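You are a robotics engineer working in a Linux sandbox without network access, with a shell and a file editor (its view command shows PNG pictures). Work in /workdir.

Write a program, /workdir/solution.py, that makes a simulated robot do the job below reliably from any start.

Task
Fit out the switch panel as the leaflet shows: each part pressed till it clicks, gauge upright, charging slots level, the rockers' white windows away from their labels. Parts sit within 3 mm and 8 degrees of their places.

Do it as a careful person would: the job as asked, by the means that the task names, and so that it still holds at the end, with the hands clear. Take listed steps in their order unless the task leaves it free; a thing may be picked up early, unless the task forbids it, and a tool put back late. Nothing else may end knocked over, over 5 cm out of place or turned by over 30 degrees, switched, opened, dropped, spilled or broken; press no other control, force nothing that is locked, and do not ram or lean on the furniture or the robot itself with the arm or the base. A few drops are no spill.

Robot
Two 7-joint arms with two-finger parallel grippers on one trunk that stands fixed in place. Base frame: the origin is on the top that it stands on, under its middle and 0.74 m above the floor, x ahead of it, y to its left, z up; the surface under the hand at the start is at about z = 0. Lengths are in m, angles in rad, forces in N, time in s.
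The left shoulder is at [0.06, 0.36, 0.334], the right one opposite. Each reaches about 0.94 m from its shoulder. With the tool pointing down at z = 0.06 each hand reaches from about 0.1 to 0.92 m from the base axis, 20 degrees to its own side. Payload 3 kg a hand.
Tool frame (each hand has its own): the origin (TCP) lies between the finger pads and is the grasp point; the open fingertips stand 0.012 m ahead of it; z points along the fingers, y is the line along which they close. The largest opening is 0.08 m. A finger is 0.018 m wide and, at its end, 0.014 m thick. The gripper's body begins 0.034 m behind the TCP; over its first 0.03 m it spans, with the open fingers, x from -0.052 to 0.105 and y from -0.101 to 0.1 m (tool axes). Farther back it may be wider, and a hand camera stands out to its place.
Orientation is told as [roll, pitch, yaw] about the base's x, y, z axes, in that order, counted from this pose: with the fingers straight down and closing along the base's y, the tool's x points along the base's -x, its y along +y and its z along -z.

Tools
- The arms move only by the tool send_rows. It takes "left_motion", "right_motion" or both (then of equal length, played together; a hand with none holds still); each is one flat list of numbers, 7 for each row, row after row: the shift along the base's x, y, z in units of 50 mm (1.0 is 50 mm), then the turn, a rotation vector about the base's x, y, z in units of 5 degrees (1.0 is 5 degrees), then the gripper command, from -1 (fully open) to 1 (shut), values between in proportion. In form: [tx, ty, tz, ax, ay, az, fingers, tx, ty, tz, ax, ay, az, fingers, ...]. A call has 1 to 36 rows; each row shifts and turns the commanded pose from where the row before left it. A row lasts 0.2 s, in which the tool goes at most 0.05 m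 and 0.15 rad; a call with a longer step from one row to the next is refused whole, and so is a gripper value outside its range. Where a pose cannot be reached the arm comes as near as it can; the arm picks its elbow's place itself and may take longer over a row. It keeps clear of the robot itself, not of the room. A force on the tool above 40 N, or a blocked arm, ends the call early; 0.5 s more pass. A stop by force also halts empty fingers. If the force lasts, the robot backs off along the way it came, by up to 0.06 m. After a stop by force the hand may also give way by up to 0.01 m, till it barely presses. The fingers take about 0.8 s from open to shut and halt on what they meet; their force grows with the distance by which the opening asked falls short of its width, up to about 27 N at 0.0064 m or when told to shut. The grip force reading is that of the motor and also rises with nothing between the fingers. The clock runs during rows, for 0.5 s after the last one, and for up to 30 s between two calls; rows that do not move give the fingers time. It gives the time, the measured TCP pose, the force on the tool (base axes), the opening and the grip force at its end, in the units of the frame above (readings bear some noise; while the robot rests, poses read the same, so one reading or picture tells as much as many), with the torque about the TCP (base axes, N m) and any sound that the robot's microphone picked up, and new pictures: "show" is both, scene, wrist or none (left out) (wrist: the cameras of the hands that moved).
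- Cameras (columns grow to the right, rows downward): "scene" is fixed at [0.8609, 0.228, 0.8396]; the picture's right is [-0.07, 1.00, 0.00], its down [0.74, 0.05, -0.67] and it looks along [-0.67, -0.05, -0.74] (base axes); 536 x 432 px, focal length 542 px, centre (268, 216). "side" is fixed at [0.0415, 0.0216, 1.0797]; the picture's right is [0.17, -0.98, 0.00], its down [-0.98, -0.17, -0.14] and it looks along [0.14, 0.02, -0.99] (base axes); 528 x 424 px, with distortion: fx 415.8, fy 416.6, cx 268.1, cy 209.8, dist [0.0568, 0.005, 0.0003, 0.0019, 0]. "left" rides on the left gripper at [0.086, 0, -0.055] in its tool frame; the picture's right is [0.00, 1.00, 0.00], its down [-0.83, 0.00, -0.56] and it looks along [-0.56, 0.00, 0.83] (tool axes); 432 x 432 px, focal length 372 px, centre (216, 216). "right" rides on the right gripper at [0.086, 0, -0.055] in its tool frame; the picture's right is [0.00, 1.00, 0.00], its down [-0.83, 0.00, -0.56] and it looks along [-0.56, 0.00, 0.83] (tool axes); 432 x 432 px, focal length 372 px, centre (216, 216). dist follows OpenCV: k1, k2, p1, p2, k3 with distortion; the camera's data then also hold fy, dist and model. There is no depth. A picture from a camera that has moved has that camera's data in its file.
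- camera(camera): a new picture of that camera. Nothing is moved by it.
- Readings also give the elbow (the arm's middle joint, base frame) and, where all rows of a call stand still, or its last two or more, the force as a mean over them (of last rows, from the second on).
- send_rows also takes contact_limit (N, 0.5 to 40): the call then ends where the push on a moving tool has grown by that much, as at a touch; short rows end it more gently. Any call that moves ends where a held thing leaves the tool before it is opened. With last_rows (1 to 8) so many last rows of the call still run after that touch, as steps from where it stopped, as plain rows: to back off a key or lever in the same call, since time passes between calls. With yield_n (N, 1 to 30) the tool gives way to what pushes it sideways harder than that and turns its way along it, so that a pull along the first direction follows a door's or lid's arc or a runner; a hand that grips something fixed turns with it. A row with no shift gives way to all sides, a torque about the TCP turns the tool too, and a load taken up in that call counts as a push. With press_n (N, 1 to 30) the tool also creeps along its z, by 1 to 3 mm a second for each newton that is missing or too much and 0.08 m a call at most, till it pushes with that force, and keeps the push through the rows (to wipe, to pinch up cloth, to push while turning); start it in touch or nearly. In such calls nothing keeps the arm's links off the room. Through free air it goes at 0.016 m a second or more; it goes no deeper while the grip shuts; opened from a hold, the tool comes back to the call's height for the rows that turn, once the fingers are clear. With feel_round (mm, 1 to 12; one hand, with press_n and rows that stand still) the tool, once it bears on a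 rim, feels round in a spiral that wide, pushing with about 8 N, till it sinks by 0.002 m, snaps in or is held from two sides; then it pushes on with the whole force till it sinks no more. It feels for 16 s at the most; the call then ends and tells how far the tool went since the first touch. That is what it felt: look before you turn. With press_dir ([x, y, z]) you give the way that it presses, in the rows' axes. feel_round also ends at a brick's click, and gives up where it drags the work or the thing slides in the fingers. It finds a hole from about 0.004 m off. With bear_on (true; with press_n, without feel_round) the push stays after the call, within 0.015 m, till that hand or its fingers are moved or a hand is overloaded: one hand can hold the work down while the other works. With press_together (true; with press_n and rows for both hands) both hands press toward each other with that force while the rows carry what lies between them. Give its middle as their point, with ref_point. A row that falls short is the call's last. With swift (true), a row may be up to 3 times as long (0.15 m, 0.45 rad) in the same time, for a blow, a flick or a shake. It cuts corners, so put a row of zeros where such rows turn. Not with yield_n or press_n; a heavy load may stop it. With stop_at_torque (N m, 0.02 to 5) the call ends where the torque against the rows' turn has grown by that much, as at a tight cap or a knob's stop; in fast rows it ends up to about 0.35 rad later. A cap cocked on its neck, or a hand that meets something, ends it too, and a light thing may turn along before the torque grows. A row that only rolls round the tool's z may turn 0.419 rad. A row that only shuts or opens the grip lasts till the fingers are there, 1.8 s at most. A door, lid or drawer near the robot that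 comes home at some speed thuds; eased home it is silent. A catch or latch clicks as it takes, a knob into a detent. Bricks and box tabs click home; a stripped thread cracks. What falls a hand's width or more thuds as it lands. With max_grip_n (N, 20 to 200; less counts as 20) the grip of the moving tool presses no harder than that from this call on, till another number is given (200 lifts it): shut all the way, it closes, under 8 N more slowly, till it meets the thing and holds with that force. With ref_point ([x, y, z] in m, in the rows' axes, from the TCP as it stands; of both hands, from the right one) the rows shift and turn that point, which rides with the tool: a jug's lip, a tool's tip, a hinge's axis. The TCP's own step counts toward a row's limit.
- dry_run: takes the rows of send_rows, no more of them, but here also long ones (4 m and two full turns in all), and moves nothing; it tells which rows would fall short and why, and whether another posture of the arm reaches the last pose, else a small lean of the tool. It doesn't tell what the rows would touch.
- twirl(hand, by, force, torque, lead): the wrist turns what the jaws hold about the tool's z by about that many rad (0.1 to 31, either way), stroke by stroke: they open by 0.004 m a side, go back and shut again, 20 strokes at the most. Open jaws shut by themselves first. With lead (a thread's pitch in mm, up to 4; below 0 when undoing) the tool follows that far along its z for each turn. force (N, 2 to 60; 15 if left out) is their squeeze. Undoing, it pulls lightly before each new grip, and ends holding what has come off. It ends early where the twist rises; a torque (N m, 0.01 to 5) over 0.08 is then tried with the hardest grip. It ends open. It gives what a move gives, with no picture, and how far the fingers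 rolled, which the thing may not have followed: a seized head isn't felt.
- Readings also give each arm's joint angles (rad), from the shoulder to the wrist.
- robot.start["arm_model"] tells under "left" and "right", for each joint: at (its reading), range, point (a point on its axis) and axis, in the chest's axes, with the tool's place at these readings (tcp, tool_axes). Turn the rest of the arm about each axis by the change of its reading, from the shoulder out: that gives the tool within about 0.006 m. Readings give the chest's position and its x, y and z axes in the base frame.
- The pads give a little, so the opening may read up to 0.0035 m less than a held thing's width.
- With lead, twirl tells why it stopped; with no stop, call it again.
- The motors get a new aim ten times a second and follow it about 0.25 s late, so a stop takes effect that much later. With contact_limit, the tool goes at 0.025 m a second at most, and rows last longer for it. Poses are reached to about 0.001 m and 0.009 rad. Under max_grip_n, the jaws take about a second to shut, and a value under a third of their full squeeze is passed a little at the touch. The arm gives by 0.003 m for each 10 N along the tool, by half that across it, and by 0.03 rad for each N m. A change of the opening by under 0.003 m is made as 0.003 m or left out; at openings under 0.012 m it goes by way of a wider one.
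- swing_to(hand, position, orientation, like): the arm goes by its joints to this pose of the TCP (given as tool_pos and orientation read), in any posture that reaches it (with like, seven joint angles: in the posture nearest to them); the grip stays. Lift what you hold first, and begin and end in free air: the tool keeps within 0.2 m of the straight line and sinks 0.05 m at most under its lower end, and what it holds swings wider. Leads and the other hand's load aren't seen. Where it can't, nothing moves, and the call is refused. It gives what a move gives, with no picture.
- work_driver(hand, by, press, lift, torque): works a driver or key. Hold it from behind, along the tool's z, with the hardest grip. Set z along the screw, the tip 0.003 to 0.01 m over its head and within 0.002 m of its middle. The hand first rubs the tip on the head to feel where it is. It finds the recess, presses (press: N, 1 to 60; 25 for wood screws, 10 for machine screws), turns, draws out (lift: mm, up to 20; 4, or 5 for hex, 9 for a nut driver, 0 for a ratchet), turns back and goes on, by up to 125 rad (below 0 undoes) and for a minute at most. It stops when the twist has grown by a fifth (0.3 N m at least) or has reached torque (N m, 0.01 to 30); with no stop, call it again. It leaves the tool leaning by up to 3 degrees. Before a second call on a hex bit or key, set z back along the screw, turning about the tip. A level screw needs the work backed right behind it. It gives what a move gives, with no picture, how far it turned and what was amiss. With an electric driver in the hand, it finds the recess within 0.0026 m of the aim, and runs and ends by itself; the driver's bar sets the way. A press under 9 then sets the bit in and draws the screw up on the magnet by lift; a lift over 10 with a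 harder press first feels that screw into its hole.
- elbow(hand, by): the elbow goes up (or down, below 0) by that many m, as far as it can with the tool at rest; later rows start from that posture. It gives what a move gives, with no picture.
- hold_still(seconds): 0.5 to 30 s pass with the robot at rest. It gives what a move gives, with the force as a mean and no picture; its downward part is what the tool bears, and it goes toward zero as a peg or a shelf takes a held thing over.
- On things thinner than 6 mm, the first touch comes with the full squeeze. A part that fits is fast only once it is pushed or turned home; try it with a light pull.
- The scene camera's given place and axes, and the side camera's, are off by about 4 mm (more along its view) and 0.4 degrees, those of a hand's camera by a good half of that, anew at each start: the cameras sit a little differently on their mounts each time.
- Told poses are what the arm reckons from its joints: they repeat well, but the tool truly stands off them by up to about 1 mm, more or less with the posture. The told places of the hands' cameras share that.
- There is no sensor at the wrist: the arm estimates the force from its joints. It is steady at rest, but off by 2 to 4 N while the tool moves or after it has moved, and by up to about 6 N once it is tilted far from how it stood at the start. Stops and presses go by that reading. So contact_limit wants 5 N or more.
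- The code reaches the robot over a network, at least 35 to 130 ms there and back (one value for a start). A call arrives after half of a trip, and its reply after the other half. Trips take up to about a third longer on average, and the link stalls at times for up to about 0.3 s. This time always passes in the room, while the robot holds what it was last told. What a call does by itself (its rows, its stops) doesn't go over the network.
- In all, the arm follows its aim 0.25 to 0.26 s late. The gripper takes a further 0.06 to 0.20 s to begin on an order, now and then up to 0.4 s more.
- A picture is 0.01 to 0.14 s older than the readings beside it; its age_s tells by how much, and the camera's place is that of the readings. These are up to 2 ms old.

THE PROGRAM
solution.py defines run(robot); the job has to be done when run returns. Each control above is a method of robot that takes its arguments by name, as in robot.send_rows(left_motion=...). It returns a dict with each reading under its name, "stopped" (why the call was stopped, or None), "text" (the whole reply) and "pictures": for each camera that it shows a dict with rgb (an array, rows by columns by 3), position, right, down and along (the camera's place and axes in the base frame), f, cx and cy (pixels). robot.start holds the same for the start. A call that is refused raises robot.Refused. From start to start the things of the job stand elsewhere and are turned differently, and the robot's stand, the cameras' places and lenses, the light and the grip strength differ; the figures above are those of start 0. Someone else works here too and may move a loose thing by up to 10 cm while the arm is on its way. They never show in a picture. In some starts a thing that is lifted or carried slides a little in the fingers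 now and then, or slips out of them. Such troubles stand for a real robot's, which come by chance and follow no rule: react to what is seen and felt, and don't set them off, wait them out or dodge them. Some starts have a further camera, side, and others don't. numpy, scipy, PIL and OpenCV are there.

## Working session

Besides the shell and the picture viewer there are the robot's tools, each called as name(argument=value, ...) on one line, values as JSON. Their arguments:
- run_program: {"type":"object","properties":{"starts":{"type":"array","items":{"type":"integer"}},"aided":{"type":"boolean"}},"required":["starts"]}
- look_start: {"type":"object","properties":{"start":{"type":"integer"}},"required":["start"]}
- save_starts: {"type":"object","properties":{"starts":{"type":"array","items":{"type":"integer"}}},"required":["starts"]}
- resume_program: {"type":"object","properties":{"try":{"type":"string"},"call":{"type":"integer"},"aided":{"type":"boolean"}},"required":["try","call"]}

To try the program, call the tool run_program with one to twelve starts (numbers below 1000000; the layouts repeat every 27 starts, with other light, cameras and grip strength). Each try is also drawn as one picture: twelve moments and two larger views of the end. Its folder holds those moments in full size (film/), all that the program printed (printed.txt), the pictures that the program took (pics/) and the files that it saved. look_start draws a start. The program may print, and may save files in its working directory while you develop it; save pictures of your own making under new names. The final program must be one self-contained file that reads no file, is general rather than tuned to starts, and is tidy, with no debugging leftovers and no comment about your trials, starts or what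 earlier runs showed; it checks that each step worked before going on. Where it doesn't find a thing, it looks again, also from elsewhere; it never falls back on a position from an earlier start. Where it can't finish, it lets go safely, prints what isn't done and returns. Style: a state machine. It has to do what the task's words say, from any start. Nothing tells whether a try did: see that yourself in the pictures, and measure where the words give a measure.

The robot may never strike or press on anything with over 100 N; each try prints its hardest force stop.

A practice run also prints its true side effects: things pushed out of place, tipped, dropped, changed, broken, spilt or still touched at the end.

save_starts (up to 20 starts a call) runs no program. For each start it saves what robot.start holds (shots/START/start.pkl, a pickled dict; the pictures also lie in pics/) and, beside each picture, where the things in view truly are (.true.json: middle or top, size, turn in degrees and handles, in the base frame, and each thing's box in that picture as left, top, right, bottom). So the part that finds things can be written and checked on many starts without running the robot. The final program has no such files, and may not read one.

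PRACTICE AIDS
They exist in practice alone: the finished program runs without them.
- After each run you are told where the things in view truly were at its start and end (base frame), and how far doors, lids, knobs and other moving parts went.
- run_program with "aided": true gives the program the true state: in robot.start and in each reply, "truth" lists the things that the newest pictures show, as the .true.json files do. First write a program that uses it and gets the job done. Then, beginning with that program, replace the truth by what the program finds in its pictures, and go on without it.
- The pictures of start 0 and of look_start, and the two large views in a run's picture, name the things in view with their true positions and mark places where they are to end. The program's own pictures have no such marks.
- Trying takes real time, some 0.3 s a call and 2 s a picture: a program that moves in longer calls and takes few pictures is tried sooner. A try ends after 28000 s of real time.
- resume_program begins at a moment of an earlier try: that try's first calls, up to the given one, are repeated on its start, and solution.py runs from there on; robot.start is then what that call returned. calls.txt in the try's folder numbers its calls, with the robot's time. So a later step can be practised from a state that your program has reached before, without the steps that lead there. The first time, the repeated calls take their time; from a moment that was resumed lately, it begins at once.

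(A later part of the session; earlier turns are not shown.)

```bash
cd /workdir && sed -n 561,1130p solution.py
```

```text
class View:
    """A picture from a hand's camera, and the robot's body as it stood then."""

    def __init__(self, picture, camera, opening, robot_balls=np.zeros((0, 4))):
        self.camera, self.opening, self.robot_balls = camera, opening, robot_balls
        self.focal = np.array([picture["f"], picture.get("fy", picture["f"])])
        self.centre = np.array([picture["cx"], picture["cy"]]) - 0.5
        self.rgb = np.ascontiguousarray(picture["rgb"])
        if picture.get("dist") is not None:
            K = np.array([[self.focal[0], 0, self.centre[0]], [0, self.focal[1], self.centre[1]], [0, 0, 1]])
            self.rgb = cv2.undistort(self.rgb, K, np.array(picture["dist"], float))
        axes = np.column_stack([picture["right"], picture["down"], picture["along"]])
        self.told = pose(picture["position"], Rotation.from_matrix(axes).as_matrix())
        self.tool = self.told @ inverse(CAMERA_MOUNT)
        self.size = np.array(self.rgb.shape[1::-1])
        self.smooth = cv2.GaussianBlur(np.float32(self.rgb), (0, 0), 0.7)

    @property
    def pose(self):
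        return self.told @ self.camera.mount

    def pixels(self, points):
        """Pixel places of points given in the camera's frame."""
        return points[..., :2] / np.maximum(points[..., 2:], 1e-3) * self.focal + self.centre

    def project(self, points):
        return self.pixels(carry(inverse(self.pose), points))

    def shows(self, uv, border=4):
        return ((uv > border) & (uv < self.size - 1 - border)).all(-1)

    def silhouette(self, clouds):
        """A mask of the convex outlines of clouds given in the base frame."""
        mask = np.zeros(self.size[::-1], np.uint8)
        for cloud in clouds:
            cv2.fillConvexPoly(mask, cv2.convexHull(self.project(cloud).clip(-3000, 3000).round().astype(np.int32)), 1)
        return mask

    def unblocked(self):
        """1 where the robot does not hide the bench."""
        fingers = [carry(self.tool, np.array(list(itertools.product(*zip(low - MM, high + MM))))) for low, high in hand_boxes(self.opening)[4:]]
        blocked = self.silhouette(fingers) > 0
        rays = unit(np.dstack([(np.indices(self.size).T - self.centre) / self.focal, np.ones(self.size[::-1])]))[::2, ::2]
        centres = carry(inverse(self.pose), self.robot_balls[:, :3])
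        distances = np.linalg.norm(centres, axis=1)
        cosines = np.sqrt(np.maximum(1 - (self.robot_balls[:, 3] / distances) ** 2, 0))
        behind = (np.float32(rays) @ np.float32(unit(centres).T) > cosines).any(2)
        return 1 - (blocked | (cv2.resize(behind.astype(np.uint8), self.size.tolist()) > 0)).astype(np.float32)

    def blocks(self, points):
        """Which points, given in the camera's frame, the robot may hide."""
        return sample(self.unblocked, self.pixels(points)) < 0.9

    def screen(self, things=()):
        """A test for which points, given in the camera's frame, lie behind the fingers or behind things (solids, pose)."""
        things = [(hand_solids(round(self.opening / MM))[4:], self.tool), *things]
        placed = [(solid, inverse(T) @ self.pose) for solids, T in things for solid in solids]
        return lambda points: np.any([solid.hides(carry(C, points), C[:3, 3]) for solid, C in placed], 0)

    def tints(self):
        """Each pixel's tint relative to the bench in this picture's light."""
        values = tints(self.rgb) - self.camera.bench_tint
        bench = (np.hypot(values[..., 0], values[..., 1]) < 0.025) & (abs(values[..., 2]) < 0.7)
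        values[..., 2] -= np.median(np.r_[values[bench, 2], np.zeros(3000)])
        return values

    def paints(self):
        """For each of the PAINTS, how well each pixel agrees with it, from 0 to 100."""
        red, blue, light = np.moveaxis(self.tints(), 2, 0)
        strength, hue = np.hypot(red - 0.04, blue), np.arctan2(blue, red - 0.04)
        coloured = ramp(strength, 0.08, 0.2)
        other = 1 - ramp(np.hypot(red, blue), 0.04, 0.02) * ramp(light, -0.9, -0.6) * ramp(light, 0.35, 0.2)
        shares = [other * ramp(light, -0.3, -0.7), other * (1 - coloured) * ramp(light, -1.1, -0.7), other * (1 - coloured) * ramp(light, -0.2, 0.2)]
        shares += [coloured * ramp(abs(wrap(hue - angle * DEG)), 22 * DEG, 10 * DEG) for angle in HUES.values()]
        return (100 * np.array(shares)).astype(np.uint8)

    def paint(self, name):
        return self.paints[PAINTS.index(name)] / np.float32(100)

    def grain(self):
        """The direction of the edges near each pixel, as a complex number of twice their angle."""
        slope = (cv2.Sobel(self.smooth, -1, 1, 0) + 1j * cv2.Sobel(self.smooth, -1, 0, 1)) / 8
        return ndimage.gaussian_filter(-(slope ** 2).sum(2) / ((abs(slope) ** 2).sum(2) + 80), 1.2)

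    def bare_bench(self):
        """255 where the picture surely shows nothing but the bench."""
        red, blue, light = np.moveaxis(self.tints(), 2, 0)
        light = cv2.morphologyEx(light, cv2.MORPH_CLOSE, np.ones((5, 5)))
        even = np.hypot(cv2.Sobel(light, -1, 1, 0), cv2.Sobel(light, -1, 0, 1)) < 0.3
        bench = (np.hypot(red, blue) < 0.03) & (light > -0.9) & (light < 0.36) & (self.smooth.max(2) < 248)
        bench = cv2.morphologyEx(bench.astype(np.uint8), cv2.MORPH_CLOSE, np.ones((3, 3))) * even * self.unblocked.astype(np.uint8)
        _, labels, stats, _ = cv2.connectedComponentsWithStats(cv2.erode(bench, np.ones((3, 3)), borderValue=0), connectivity=4)
        return np.uint8(255) * ((stats[:, cv2.CC_STAT_AREA] > 400)[labels] & (labels > 0))

    def homography(self, height):
        """From the map's cells at a height to the pixels."""
        K = np.array([[self.focal[0], 0, self.centre[0]], [0, self.focal[1], self.centre[1]], [0, 0, 1]])
        cell_to_point = np.array([[0, CELL, MAP_CORNER[0] + CELL / 2], [CELL, 0, MAP_CORNER[1] + CELL / 2], [0, 0, height], [0, 0, 1]])
        return K @ inverse(self.pose)[:3] @ cell_to_point

    def on_map(self, image, height):
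        """An image of this view laid out on the map's cells at a height."""
        H = self.homography(height)
        laid = cv2.warpPerspective(image, H, MAP_SHAPE[::-1], flags=cv2.INTER_LINEAR | cv2.WARP_INVERSE_MAP)
        laid[H[2, 0] * np.arange(MAP_SHAPE[1]) + H[2, 1] * np.arange(MAP_SHAPE[0])[:, None] + H[2, 2] < 0] = 0
        return laid

    def edge_points(self, shape, C, hidden):
        """A shape's visible edge points, their pixels and their normals; C is its pose in the camera."""
        points, directions = shape.outline(inverse(C)[:3, 3])
        uv = self.pixels(carry(C, points))
        along = self.pixels(carry(C, points + MM * directions)) - uv
        normals = unit(along)[:, ::-1] * [1, -1]
        lengths = np.linalg.norm(along, axis=1)
        keep = self.shows(uv) & (lengths * carry(C, points)[:, 2] > 0.3 * MM * self.focal[0])
        keep &= ~hidden(carry(C, points))
        return points[keep], uv[keep], normals[keep]

    def nearest_edges(self, uv, normals, reach):
        """How far along its normal the picture's edge lies from each pixel place, and how strong it is."""
        steps = np.arange(-reach - 1, reach + 1.01, 0.5)
        across = normals[:, ::-1] * [1, -1]
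        places = uv[:, None, None] + steps[:, None, None] * normals[:, None, None] + np.array([-1, 0, 1])[:, None] * across[:, None, None]
        profile = sample(self.smooth, places).mean(2)
        slope = np.linalg.norm(profile[:, 2:] - profile[:, :-2], axis=2)
        before, middle, after = slope[:, :-2], slope[:, 1:-1], slope[:, 2:]
        peaks = np.where((middle >= before) & (middle > after), middle, 0)
        best = (np.sqrt(peaks) * np.exp(-0.5 * (steps[2:-2] / reach) ** 2)).argmax(1)
        before, middle, after, strength = (values[np.arange(len(uv)), best] for values in (before, middle, after, peaks))
        between_steps = np.clip(0.5 * (before - after) / np.minimum(before - 2 * middle + after, -1e-6), -0.5, 0.5)
        return steps[2:-2][best] + 0.5 * between_steps, strength


@dataclass
class Sighting:
    """A shape in a view. `place` turns the unknowns of a fit into the shape's pose in the camera's frame."""
    view: View
    shape: Shape
    place: object
    hidden: object = lambda points: np.zeros(len(points), bool)


def refine(sightings, sigmas, reaches=(4, 3, 2, 2, 1.5), start=None):
    """Fit the unknowns (expected: 0, give or take sigmas) so that the shapes' edges lie on the pictures' edges.

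    Gives the unknowns and, for each sighting, the share of its edge points that found their edge.
    """
    sigmas = np.asarray(sigmas, float)
    x = np.zeros(len(sigmas)) if start is None else np.array(start, float)
    shares = np.zeros(len(sightings))
    for reach in reaches:
        rows, misses, weights, owners = [], [], [], []
        for index, s in enumerate(sightings):
            C = s.place(x)
            points, uv, normals = s.view.edge_points(s.shape, C, s.hidden)
            if len(points) < 8:
                continue
            miss, strength = s.view.nearest_edges(uv, normals, reach)
            moved = np.array([s.place(x + 1e-5 * change) for change in np.eye(len(x))])
            rows.append(((s.view.pixels(carry(moved, points)) - uv) * normals).sum(2).T / 1e-5)
            misses.append(miss)
            weights.append(strength ** 2 / (strength ** 2 + 8.0 ** 2) * min(1, 120 / len(points)))
            owners.append(np.full(len(points), index))
            shares[index] = np.mean((abs(miss) < 1) & (strength > 3))
        if not rows:
            break
        J, miss, weight = np.vstack(rows), np.concatenate(misses), np.concatenate(weights)
        step = np.zeros(len(x))
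        for _ in range(5):
            w = weight / (1 + ((miss - J @ step) / (0.3 * reach)) ** 2) ** 2 / 0.6 ** 2
            step = np.linalg.solve(J.T @ (J * w[:, None]) + np.diag(sigmas ** -2), J.T @ (w * miss) - x / sigmas ** 2)
        x += step
    return x, shares


# ====================================================================================== motion

class Link:
    """The robot's controls, with its latest readings and the clicks that it has heard."""

    def __init__(self, robot):
        self.robot, self.readings, self.clicks = robot, dict(robot.start), 0

    def call(self, control, **arguments):
        try:
            reply = getattr(self.robot, control)(**arguments)
        except self.robot.Refused as refusal:
            raise Refusal(f"{control} was refused: {refusal}") from None
        self.readings.update(reply)
        self.clicks += any(sound in str(reply.get("heard")) for sound in ("snap", "click"))
        return reply


class Arm:
    """One arm: its readings, its commanded pose (aim), what it holds, and its elementary moves."""

    def __init__(self, link, side):
        self.link, self.side, self.camera = link, side, Camera()
        chest = pose(link.readings["chest position"], np.transpose(link.readings["chest axes"]))
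        self.chain = Chain(link.readings["arm_model"][side], chest)
        self.aim, self.grip = self.pose, -1.0
        self.part = self.hold = self.grasp = None  # the held part, its pose in the tool frame and how it was taken
        self.way_out = []  # the poses through which it gets back into free air
        self.other, self.random = None, np.random.default_rng(0)
        self.outward = np.sign(self.chain.shoulder[1])
        self.parked = np.array([1.2 * self.outward * self.chain.signs[0], -0.45, 0, 2.1, 0, 1.45, -0.8])

    def reading(self, name):
        return np.array(self.link.readings[f"{self.side}_{name}"])

    @property
    def pose(self):
        return pose(self.reading("tool_pos"), Rotation.from_euler("xyz", self.reading("orientation")).as_matrix() @ DOWN[:3, :3])

    @property
    def q(self):
        return self.reading("joint angles")

    @property
    def opening(self):
        return float(self.reading("width"))

    @property
    def load(self):
        """Points of the held part in the tool frame."""
        return carry(self.hold, self.part.shape.cloud[::3]) if self.part else np.zeros((0, 3))

    def balls(self, hand=True):
        """The arm and its load as rows of centre and radius."""
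        load = [(*carry(self.pose @ self.hold, self.part.shape.middle), self.part.shape.radius)] if self.part else []
        return np.vstack([self.chain.body(self.q, hand), *load])

    def call(self, control, **arguments):
        """Use a control that moves; tells why it stopped, if it did. Notices when the held part is gone."""
        stopped = self.link.call(control, **arguments)["stopped"]
        if self.part and self.opening < 0.4 * self.grasp.width:
            part, self.part, self.aim = self.part, None, self.pose
            part.last_place = self.pose[:3, 3]
            raise Missing(f"the {part.name} slipped out of the {self.side} hand")
        return stopped

    def rows(self, goals, pace):
        rows, start = [], self.aim
        for goal in goals:
            move = np.concatenate([goal[:3, 3] - start[:3, 3], Rotation.from_matrix(goal[:3, :3] @ start[:3, :3].T).as_rotvec()])
            count = int(np.ceil(max(np.linalg.norm(move[:3]) / pace, np.linalg.norm(move[3:]) / min(0.14, 8 * pace), 0.5)))
            rows += [[*(move[:3] / count / 0.05), *(move[3:] / count / (5 * DEG)), self.grip]] * count
            start = goal
        return rows

    def send(self, rows, **options):
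        """Play rows; tells why they were stopped, if they were."""
        for first in range(0, len(rows), 36):
            motion = np.ravel(rows[first:first + 36]).tolist()
            stopped = self.call("send_rows", **{self.side + "_motion": motion}, **options)
            if stopped:
                return stopped

    def push(self, *goals, pace=0.025, rest=0, **options):
        """Command straight lines through the goals, whatever the tool meets; tells why it stopped, if it did."""
        stopped = self.send(self.rows(goals, pace) + [[0] * 6 + [self.grip]] * rest, **options)
        self.aim = self.pose if stopped else goals[-1]
        return stopped

    def move(self, *goals, **options):
        """Go through free air along straight lines."""
        stopped = self.push(*goals, **options)
        distance, angle = gap(self.pose, goals[-1])
        if stopped or distance > 4 * MM or angle > 2 * DEG:
            self.aim = self.pose
            raise Bump(f"the {self.side} arm was {stopped}") if stopped else Stall(f"the {self.side} arm fell short")

    def rehearse(self, *goals):
        """Have the robot check that it can follow straight lines through the goals."""
        text = self.link.call("dry_run", **{self.side + "_motion": np.ravel(self.rows(goals, 0.03)[:36]).tolist()})["text"]
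        if "fall short" in text:
            raise Refusal(f"the {self.side} arm cannot follow the planned way")

    def swing(self, q):
        """Go to a nearby posture by the joints."""
        goal = self.chain.tool(q)
        orientation = Rotation.from_matrix(goal[:3, :3] @ DOWN[:3, :3]).as_euler("xyz")
        stopped = self.call("swing_to", hand=self.side, position=goal[:3, 3].tolist(), orientation=orientation.tolist(), like=q.tolist())
        self.aim = goal
        if stopped or gap(self.pose, goal)[0] > 10 * MM:
            self.aim = self.pose
            raise Bump(f"the {self.side} arm's swing was {stopped}") if stopped else Stall(f"the {self.side} arm's swing fell short")

    def swing_somehow(self, q, splits=2):
        """Swing; if the robot finds no way, go in shorter swings or else in straight lines."""
        try:
            self.swing(q)
        except Refusal:
            if not splits:
                return self.move(self.chain.tool((self.q + q) / 2), self.chain.tool(q))
            self.swing_somehow((self.q + q) / 2, splits - 1)
            self.swing_somehow(q, splits - 1)

    def work_free(self, relief):
        """Try short swings through clear room, in random directions, until the robot makes one."""
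        needed = np.minimum(swing_margins(self, self.q[None], relief) - 3 * MM, 0)
        for q in self.q + 0.15 * (self.parked - self.q) + 0.2 * self.random.normal(size=(60, 7)):
            if self.chain.slack(q) > 0.1 and (swing_margins(self, sweep(self.q, q), relief) > needed).all():
                with contextlib.suppress(Refusal):
                    return self.swing(q)

    def set_fingers(self, opening):
        self.grip = float(np.clip(1 - 2 * opening / WIDEST, -1, 1))
        self.push(self.aim, rest=1)

    def take(self, part, T, grasp):
        """Shut the fingers on the part at T; where they find another width than its own, open them again."""
        opening = self.opening
        self.set_fingers(0)
        if not -(0.45 * grasp.width if grasp.kind == "rough" else 4 * MM) < self.opening - grasp.width < 1.5 * MM:
            found = self.opening
            self.set_fingers(opening)
            raise Setback(f"the {self.side} fingers found {found / MM:.0f} mm, not the {part.name}")
        hold = inverse(self.pose) @ T
        self.part, self.grasp, self.hold = part, grasp, shift(y=-hold[1, 3]) @ hold

    def let_go(self, room):
        self.part = None
        self.set_fingers(self.opening + room)

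    def travel(self, q, relief, retries=3):
        """Go to a posture along a clear route; an arm that stalls on it works itself free and takes a new route."""
        try:
            if np.any(np.greater(gap(self.pose, self.chain.tool(q)), (5 * MM, 2 * DEG))) or abs(self.q - q).max() > 0.3:
                for posture in find_route(self, q, relief):
                    self.swing_somehow(posture)
        except Stall:
            if not retries:
                raise
            self.work_free(relief)
            self.travel(q, relief, retries - 1)

    def park(self, relief):
        self.travel(self.parked, relief)

    def stances(self, place):
        """Postures that leave the other hand room at a place. If that is close by, they are upright, with the shoulder's narrow side to it."""
        x, y, _ = place - self.chain.shoulder
        if np.hypot(x, y) > 0.24:
            return [self.parked]
        bearings = (np.arctan2(y * self.outward, x) - np.array([0, 25, 50]) * DEG + 60 * DEG) % np.pi - 60 * DEG
        return [np.array([bearing * self.outward * self.chain.signs[0], -0.35, 0, 1.1, 0, 1.45, -0.8]) for bearing in bearings]

    def enter(self, way, relief, corner=0):
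        """Go to the way's gate, or to a later corner, and on to its last pose but one."""
        self.travel(way.postures[corner], relief)
        self.rehearse(*way.path[corner:], *way.path[-2::-1])
        self.way_out = way.path[-2::-1]
        self.move(*way.path[corner:-1])

    def leave(self):
        """Go back into free air."""
        stopped = self.way_out and self.push(*self.way_out)
        if stopped:
            raise Setback(f"the {self.side} arm was stopped on its way out: {stopped}")
        self.way_out = []

    def sink(self, goal):
        """Go straight down to the goal for as long as light pushes get on; tells whether the tool came near it."""
        for _ in range(4):
            height = self.pose[2, 3]
            self.push(goal, pace=1.5 * MM, contact_limit=8)
            if self.pose[2, 3] < goal[2, 3] + 3.5 * MM:
                return True
            if height - self.pose[2, 3] < 2 * MM:
                break
        return False

    def press(self, touch, force):
        """Make one slow stroke down past the pose of touch, till the push has grown by the force, and straight back up."""
        above, retreat = self.aim, [0, 0, 0.5, 0, 0, 0, self.grip]
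        self.send(self.rows([shift(z=-22 * MM) @ touch], 1.5 * MM) + [retreat], contact_limit=force, last_rows=1)
        self.aim = self.pose
        if all(self.push(above) for _ in range(4)):
            raise Bump(f"the {self.side} hand did not get clear after pressing")

    def view(self):
        picture = self.link.call("camera", camera=self.side)["pictures"][self.side]
        return View(picture, self.camera, self.opening, np.vstack([self.balls(hand=False), self.other.balls()]))


# ======================================================================== the room for the arms

CELL = 3 * MM
MAP_CORNER, MAP_SHAPE = np.array([-0.25, -1.05]), (368, 700)
UNSEEN = 0.27  # the height assumed where the bench has not been seen
# Room that the hand keeps: cells sideways and height for its fingers and load, then the same for its body.
TIGHT, EASY, TRANSIT = (1, 0.8 * MM, 2, 2.5 * MM), (2, 0.8 * MM, 5, 8 * MM), (11, 30 * MM, 11, 30 * MM)
BODY_GAP, SWING_GAP = 0.024, 0.048  # room that the robot keeps from itself on straight lines and in swings


def cells(points, size=1):
    index = ((points[..., :2] - MAP_CORNER) / CELL).astype(int).clip(0, np.array(MAP_SHAPE) - 1) // size
    return index[..., 0], index[..., 1]


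def cell_points(z=0.0):
    places = (np.moveaxis(np.indices(MAP_SHAPE), 0, -1) + 0.5) * CELL + MAP_CORNER
    return np.dstack([places, np.full(MAP_SHAPE, z)])


def widen(heights, count):
    return cv2.dilate(heights, cv2.getStructuringElement(cv2.MORPH_ELLIPSE if count > 1 else cv2.MORPH_RECT, (2 * count + 1,) * 2))


class Relief:
    """The heights of all that stands on the bench: unknown things (roof) and the points of known ones."""

    def __init__(self, roof, clouds=()):
        self.heights = np.maximum(roof, 1.7 * MM).astype(np.float32)
        for cloud in clouds:
            np.maximum.at(self.heights, cells(cloud), cloud[:, 2].astype(np.float32))
        self.widened = functools.lru_cache(None)(lambda count: widen(self.heights, count))
        coarse = self.heights.reshape(MAP_SHAPE[0] // 4, 4, -1, 4).max((1, 3))
        across = np.hypot(*np.mgrid[-6:7, -6:7]) * 4 * CELL
        self.under_balls = ndimage.grey_dilation(coarse, footprint=across < 0.072, structure=np.sqrt(np.maximum(0.072 ** 2 - across ** 2, 0)))

    def spare(self, tools, opening, room, load=None):
        """For each tool pose, how much higher than needed the hand and its load are."""
        body, fingers = hand_points(round(opening / MM))
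        if load is not None:
            fingers = np.vstack([fingers, load])
        spare = []
        for points, (count, height) in zip((fingers, body), (room[:2], room[2:])):
            points = carry(np.reshape(tools, (-1, 4, 4)), points)
            spare.append((points[..., 2] - self.widened(count)[cells(points)]).min(1) - height)
        return np.minimum(*spare)

    def spare_of_links(self, chain, balls):
        """For each posture's balls, how much higher than needed the elbow, forearm and wrist are."""
        outer = (chain.ball_links >= 4) & (chain.ball_links <= 7)
        return (balls[:, outer, 2] - self.under_balls[cells(balls[:, outer], 4)] - chain.ball_radii[outer] + 0.06).min(1)


def ball_gap(centres, radii, others, other_radii):
    """For each set of centres (n, balls, 3), the least gap between its balls and the other balls, 0.06 at most."""
    if others.ndim == 2 and len(centres):
        near = ((others > centres.min((0, 1)) - 0.2) & (others < centres.max((0, 1)) + 0.2)).all(1)
        others, other_radii = others[near], other_radii[near]
    centres, others = centres.astype(np.float32), others.astype(np.float32)
    squares = (centres ** 2).sum(2)[..., None] + (others ** 2).sum(-1)[..., None, :] - 2 * centres @ np.swapaxes(others, -1, -2)
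    return ((np.sqrt(abs(squares)) - other_radii.astype(np.float32)).min(2, initial=1) - radii).min(1, initial=0.06)


def body_gap(arm, balls, other):
    """For each posture's balls, the least gap to the arm's own shoulder, the post and the balls of the other arm."""
    links, radii = arm.chain.ball_links, arm.chain.ball_radii
    around = np.vstack([other, POST])
    return np.min([ball_gap(balls[:, links >= 5], radii[links >= 5], balls[:, links <= 2], radii[links <= 2]),
                   ball_gap(balls[:, links >= 5], radii[links >= 5], arm.chain.foot[:, :3], arm.chain.foot[:, 3]),
                   ball_gap(balls[:, links >= 3], radii[links >= 3], around[:, :3], around[:, 3])], 0)


def along(path, spacing):
    """Poses closely spaced along straight lines through the path, and where its own poses are among them."""
    poses, marks = [path[0]], [0]
    for start, end in zip(path, path[1:]):
        distance, angle = gap(start, end)
        count = int(np.ceil(max(distance / spacing, angle / 0.2, 0.5)))
        poses += [between(start, end, share) for share in np.arange(1, count + 1) / count]
        marks.append(len(poses) - 1)
    return np.array(poses), marks


@dataclass
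class Way:
    """Straight lines from a gate in free air to a last pose, with the arm's postures at the corners."""
    path: list
    postures: list
    other_q: np.ndarray  # how the other arm has to stand meanwhile
    cost: float


def find_way(arm, path, relief, other_q, hands_meet=False, from_gate=True):
    """The way along the path in the most comfortable posture that keeps clear all along, or None. A loaded arm likes a near one."""
    chain = arm.chain
    q = chain.postures(path[-1], 0.04)
    q, other = q[::1 + len(q) // 40], arm.other.chain.body(other_q, hand=not hands_meet)
    poses, marks = along(path[::-1], 0.04)
    history, strain = np.zeros((len(q), 0, 7)), np.zeros(len(q))
    for index, T in enumerate(poses):
        if not len(q):
            return None
        least_gap, least_slack = (SWING_GAP, 0.12) if from_gate and index == len(poses) - 1 else (BODY_GAP, 0.04)
        q, arrived = chain.follow(q, T)
        balls, slack = chain.balls(q), chain.slack(q)
        gaps = body_gap(arm, balls, other)
        good = arrived & (slack > least_slack) & (q[:, 3] > 0.6) & (gaps > least_gap) & (relief.spare_of_links(chain, balls) > 0)
        strain = np.maximum(strain, 6 * np.maximum(0.3 - slack, 0) + np.interp(gaps, [BODY_GAP, 0.033, 0.05], [6, 1, 0]) + 3 * np.maximum(1.1 - q[:, 3], 0))
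        q, strain, history = q[good], strain[good], np.concatenate([history, q[:, None]], 1)[good]
    if not len(q):
        return None
    carrying = np.linalg.norm((q - arm.q)[:, :6], axis=1) if arm.part else 0
    cost = strain + 0.25 * np.linalg.norm(q[:, [2, 4]], axis=1) ** 2 + 0.6 * carrying
    return Way(list(path), list(history[cost.argmin(), marks[::-1]]), other_q, cost.min())


def swing_margins(arm, q, relief, ceiling=np.inf):
    """For each posture, the room that it has to spare for a swing: from the robot, the space behind its post, the bench and a ceiling."""
    chain, balls, tools = arm.chain, arm.chain.balls(q), arm.chain.frames(q)[:, 8]
    outer = balls[:, chain.ball_links >= 5]
    return np.array([body_gap(arm, balls, arm.other.balls()) - SWING_GAP, np.maximum(outer[..., 0] - 0.08, outer[..., 1] * arm.outward - 0.25).min(1),
                     relief.spare_of_links(chain, balls) - 0.02, relief.spare(tools, arm.opening, TRANSIT, arm.load), ceiling - tools[:, 2, 3]]).T


def sweep(a, b):
    return np.linspace(a, b, 2 + int(abs(b - a).max() / 0.08))


def find_route(arm, goal, relief):
    """Postures through which the arm can swing to the goal posture, clear of the robot and the bench.

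    If the direct swing is blocked, routes grow from both ends towards random postures until two of them meet.
    A part is carried low, under a ceiling that rises only as the search goes on.
    """
    chain, start = arm.chain, arm.q
    ceiling = chain.frames([start, goal])[:, 8, 2, 3].max() + 0.04 if arm.part else np.inf

    def margins(q):
        return swing_margins(arm, q, relief, ceiling)

    def clear_share(a, b):
        return np.minimum.accumulate((margins(sweep(a, b)[1:]) > needed).all(1)).mean()

    def grow(routes, via):
        route = min(routes, key=lambda route: np.linalg.norm(route[-1] - via) + 0.3 * len(route))
        share = clear_share(route[-1], via)
        if share > 0.2:
            routes.append(route + [route[-1] + (share if share == 1 else 0.7 * share) * (via - route[-1])])
        return share == 1

    def pieces(a, b):
        places = chain.frames(sweep(a, b))[:, 8, :3, 3]
        bulge = np.linalg.norm(places - np.linspace(places[0], places[-1], len(places)), axis=1).max()
        if abs(b - a).max() < 1.3 and bulge < 0.08 and places[:, 2].min() > min(places[0, 2], places[-1, 2]) - 0.03:
            return [b]
        return pieces(a, (a + b) / 2) + pieces((a + b) / 2, b)

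    def shortened(route):
        last = next((index for index in range(len(route) - 1, 1, -1) if clear_share(route[0], route[index]) == 1), 1)
        return pieces(route[0], route[last]) + (shortened(route[last:]) if last + 1 < len(route) else [])

    needed = np.minimum(margins(np.array([start, goal])).min(0) - 3 * MM, 0)
    if clear_share(start, goal) == 1:
        return pieces(start, goal)
    random, outbound, inbound = arm.random, [[start]], [[goal]]
    for out, up in (0, 0.1), (0.04, 0.06), (0.08, 0.02), (0.08, 0.06), (0.08, 0.14):
        lifted = chain.follow(start, shift(*out * unit((arm.pose[:3, 3] - chain.shoulder) * [1, 1, 0])) @ shift(z=up) @ arm.pose)[0][0]
        if chain.slack(lifted) > 0.1:
            grow(outbound, lifted)
    for spread in np.linspace(0.03, 1, 800) ** 0.6:
        via = start + random.uniform(0.5 - 0.6 * spread, 0.5 + 0.6 * spread) * (goal - start)
        via[1:6] += random.uniform(0, min(2 * spread + 0.3, 1.2)) * (arm.parked - via)[1:6]
        via += 0.6 * spread * random.normal(size=7)
        ceiling += 1.5 * MM * spread
        tool = chain.tool(via)
        if tool[2, 3] > ceiling - 0.02:
            via = chain.follow(via, shift(z=ceiling - 0.02 - tool[2, 3]) @ tool)[0][0]
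        if chain.slack(via) > 0.15 and margins(via[None]).min() > 0.01 and all([grow(outbound, via), grow(inbound, via)]):
            return shortened(outbound[-1] + inbound[-1][-2::-1])
```

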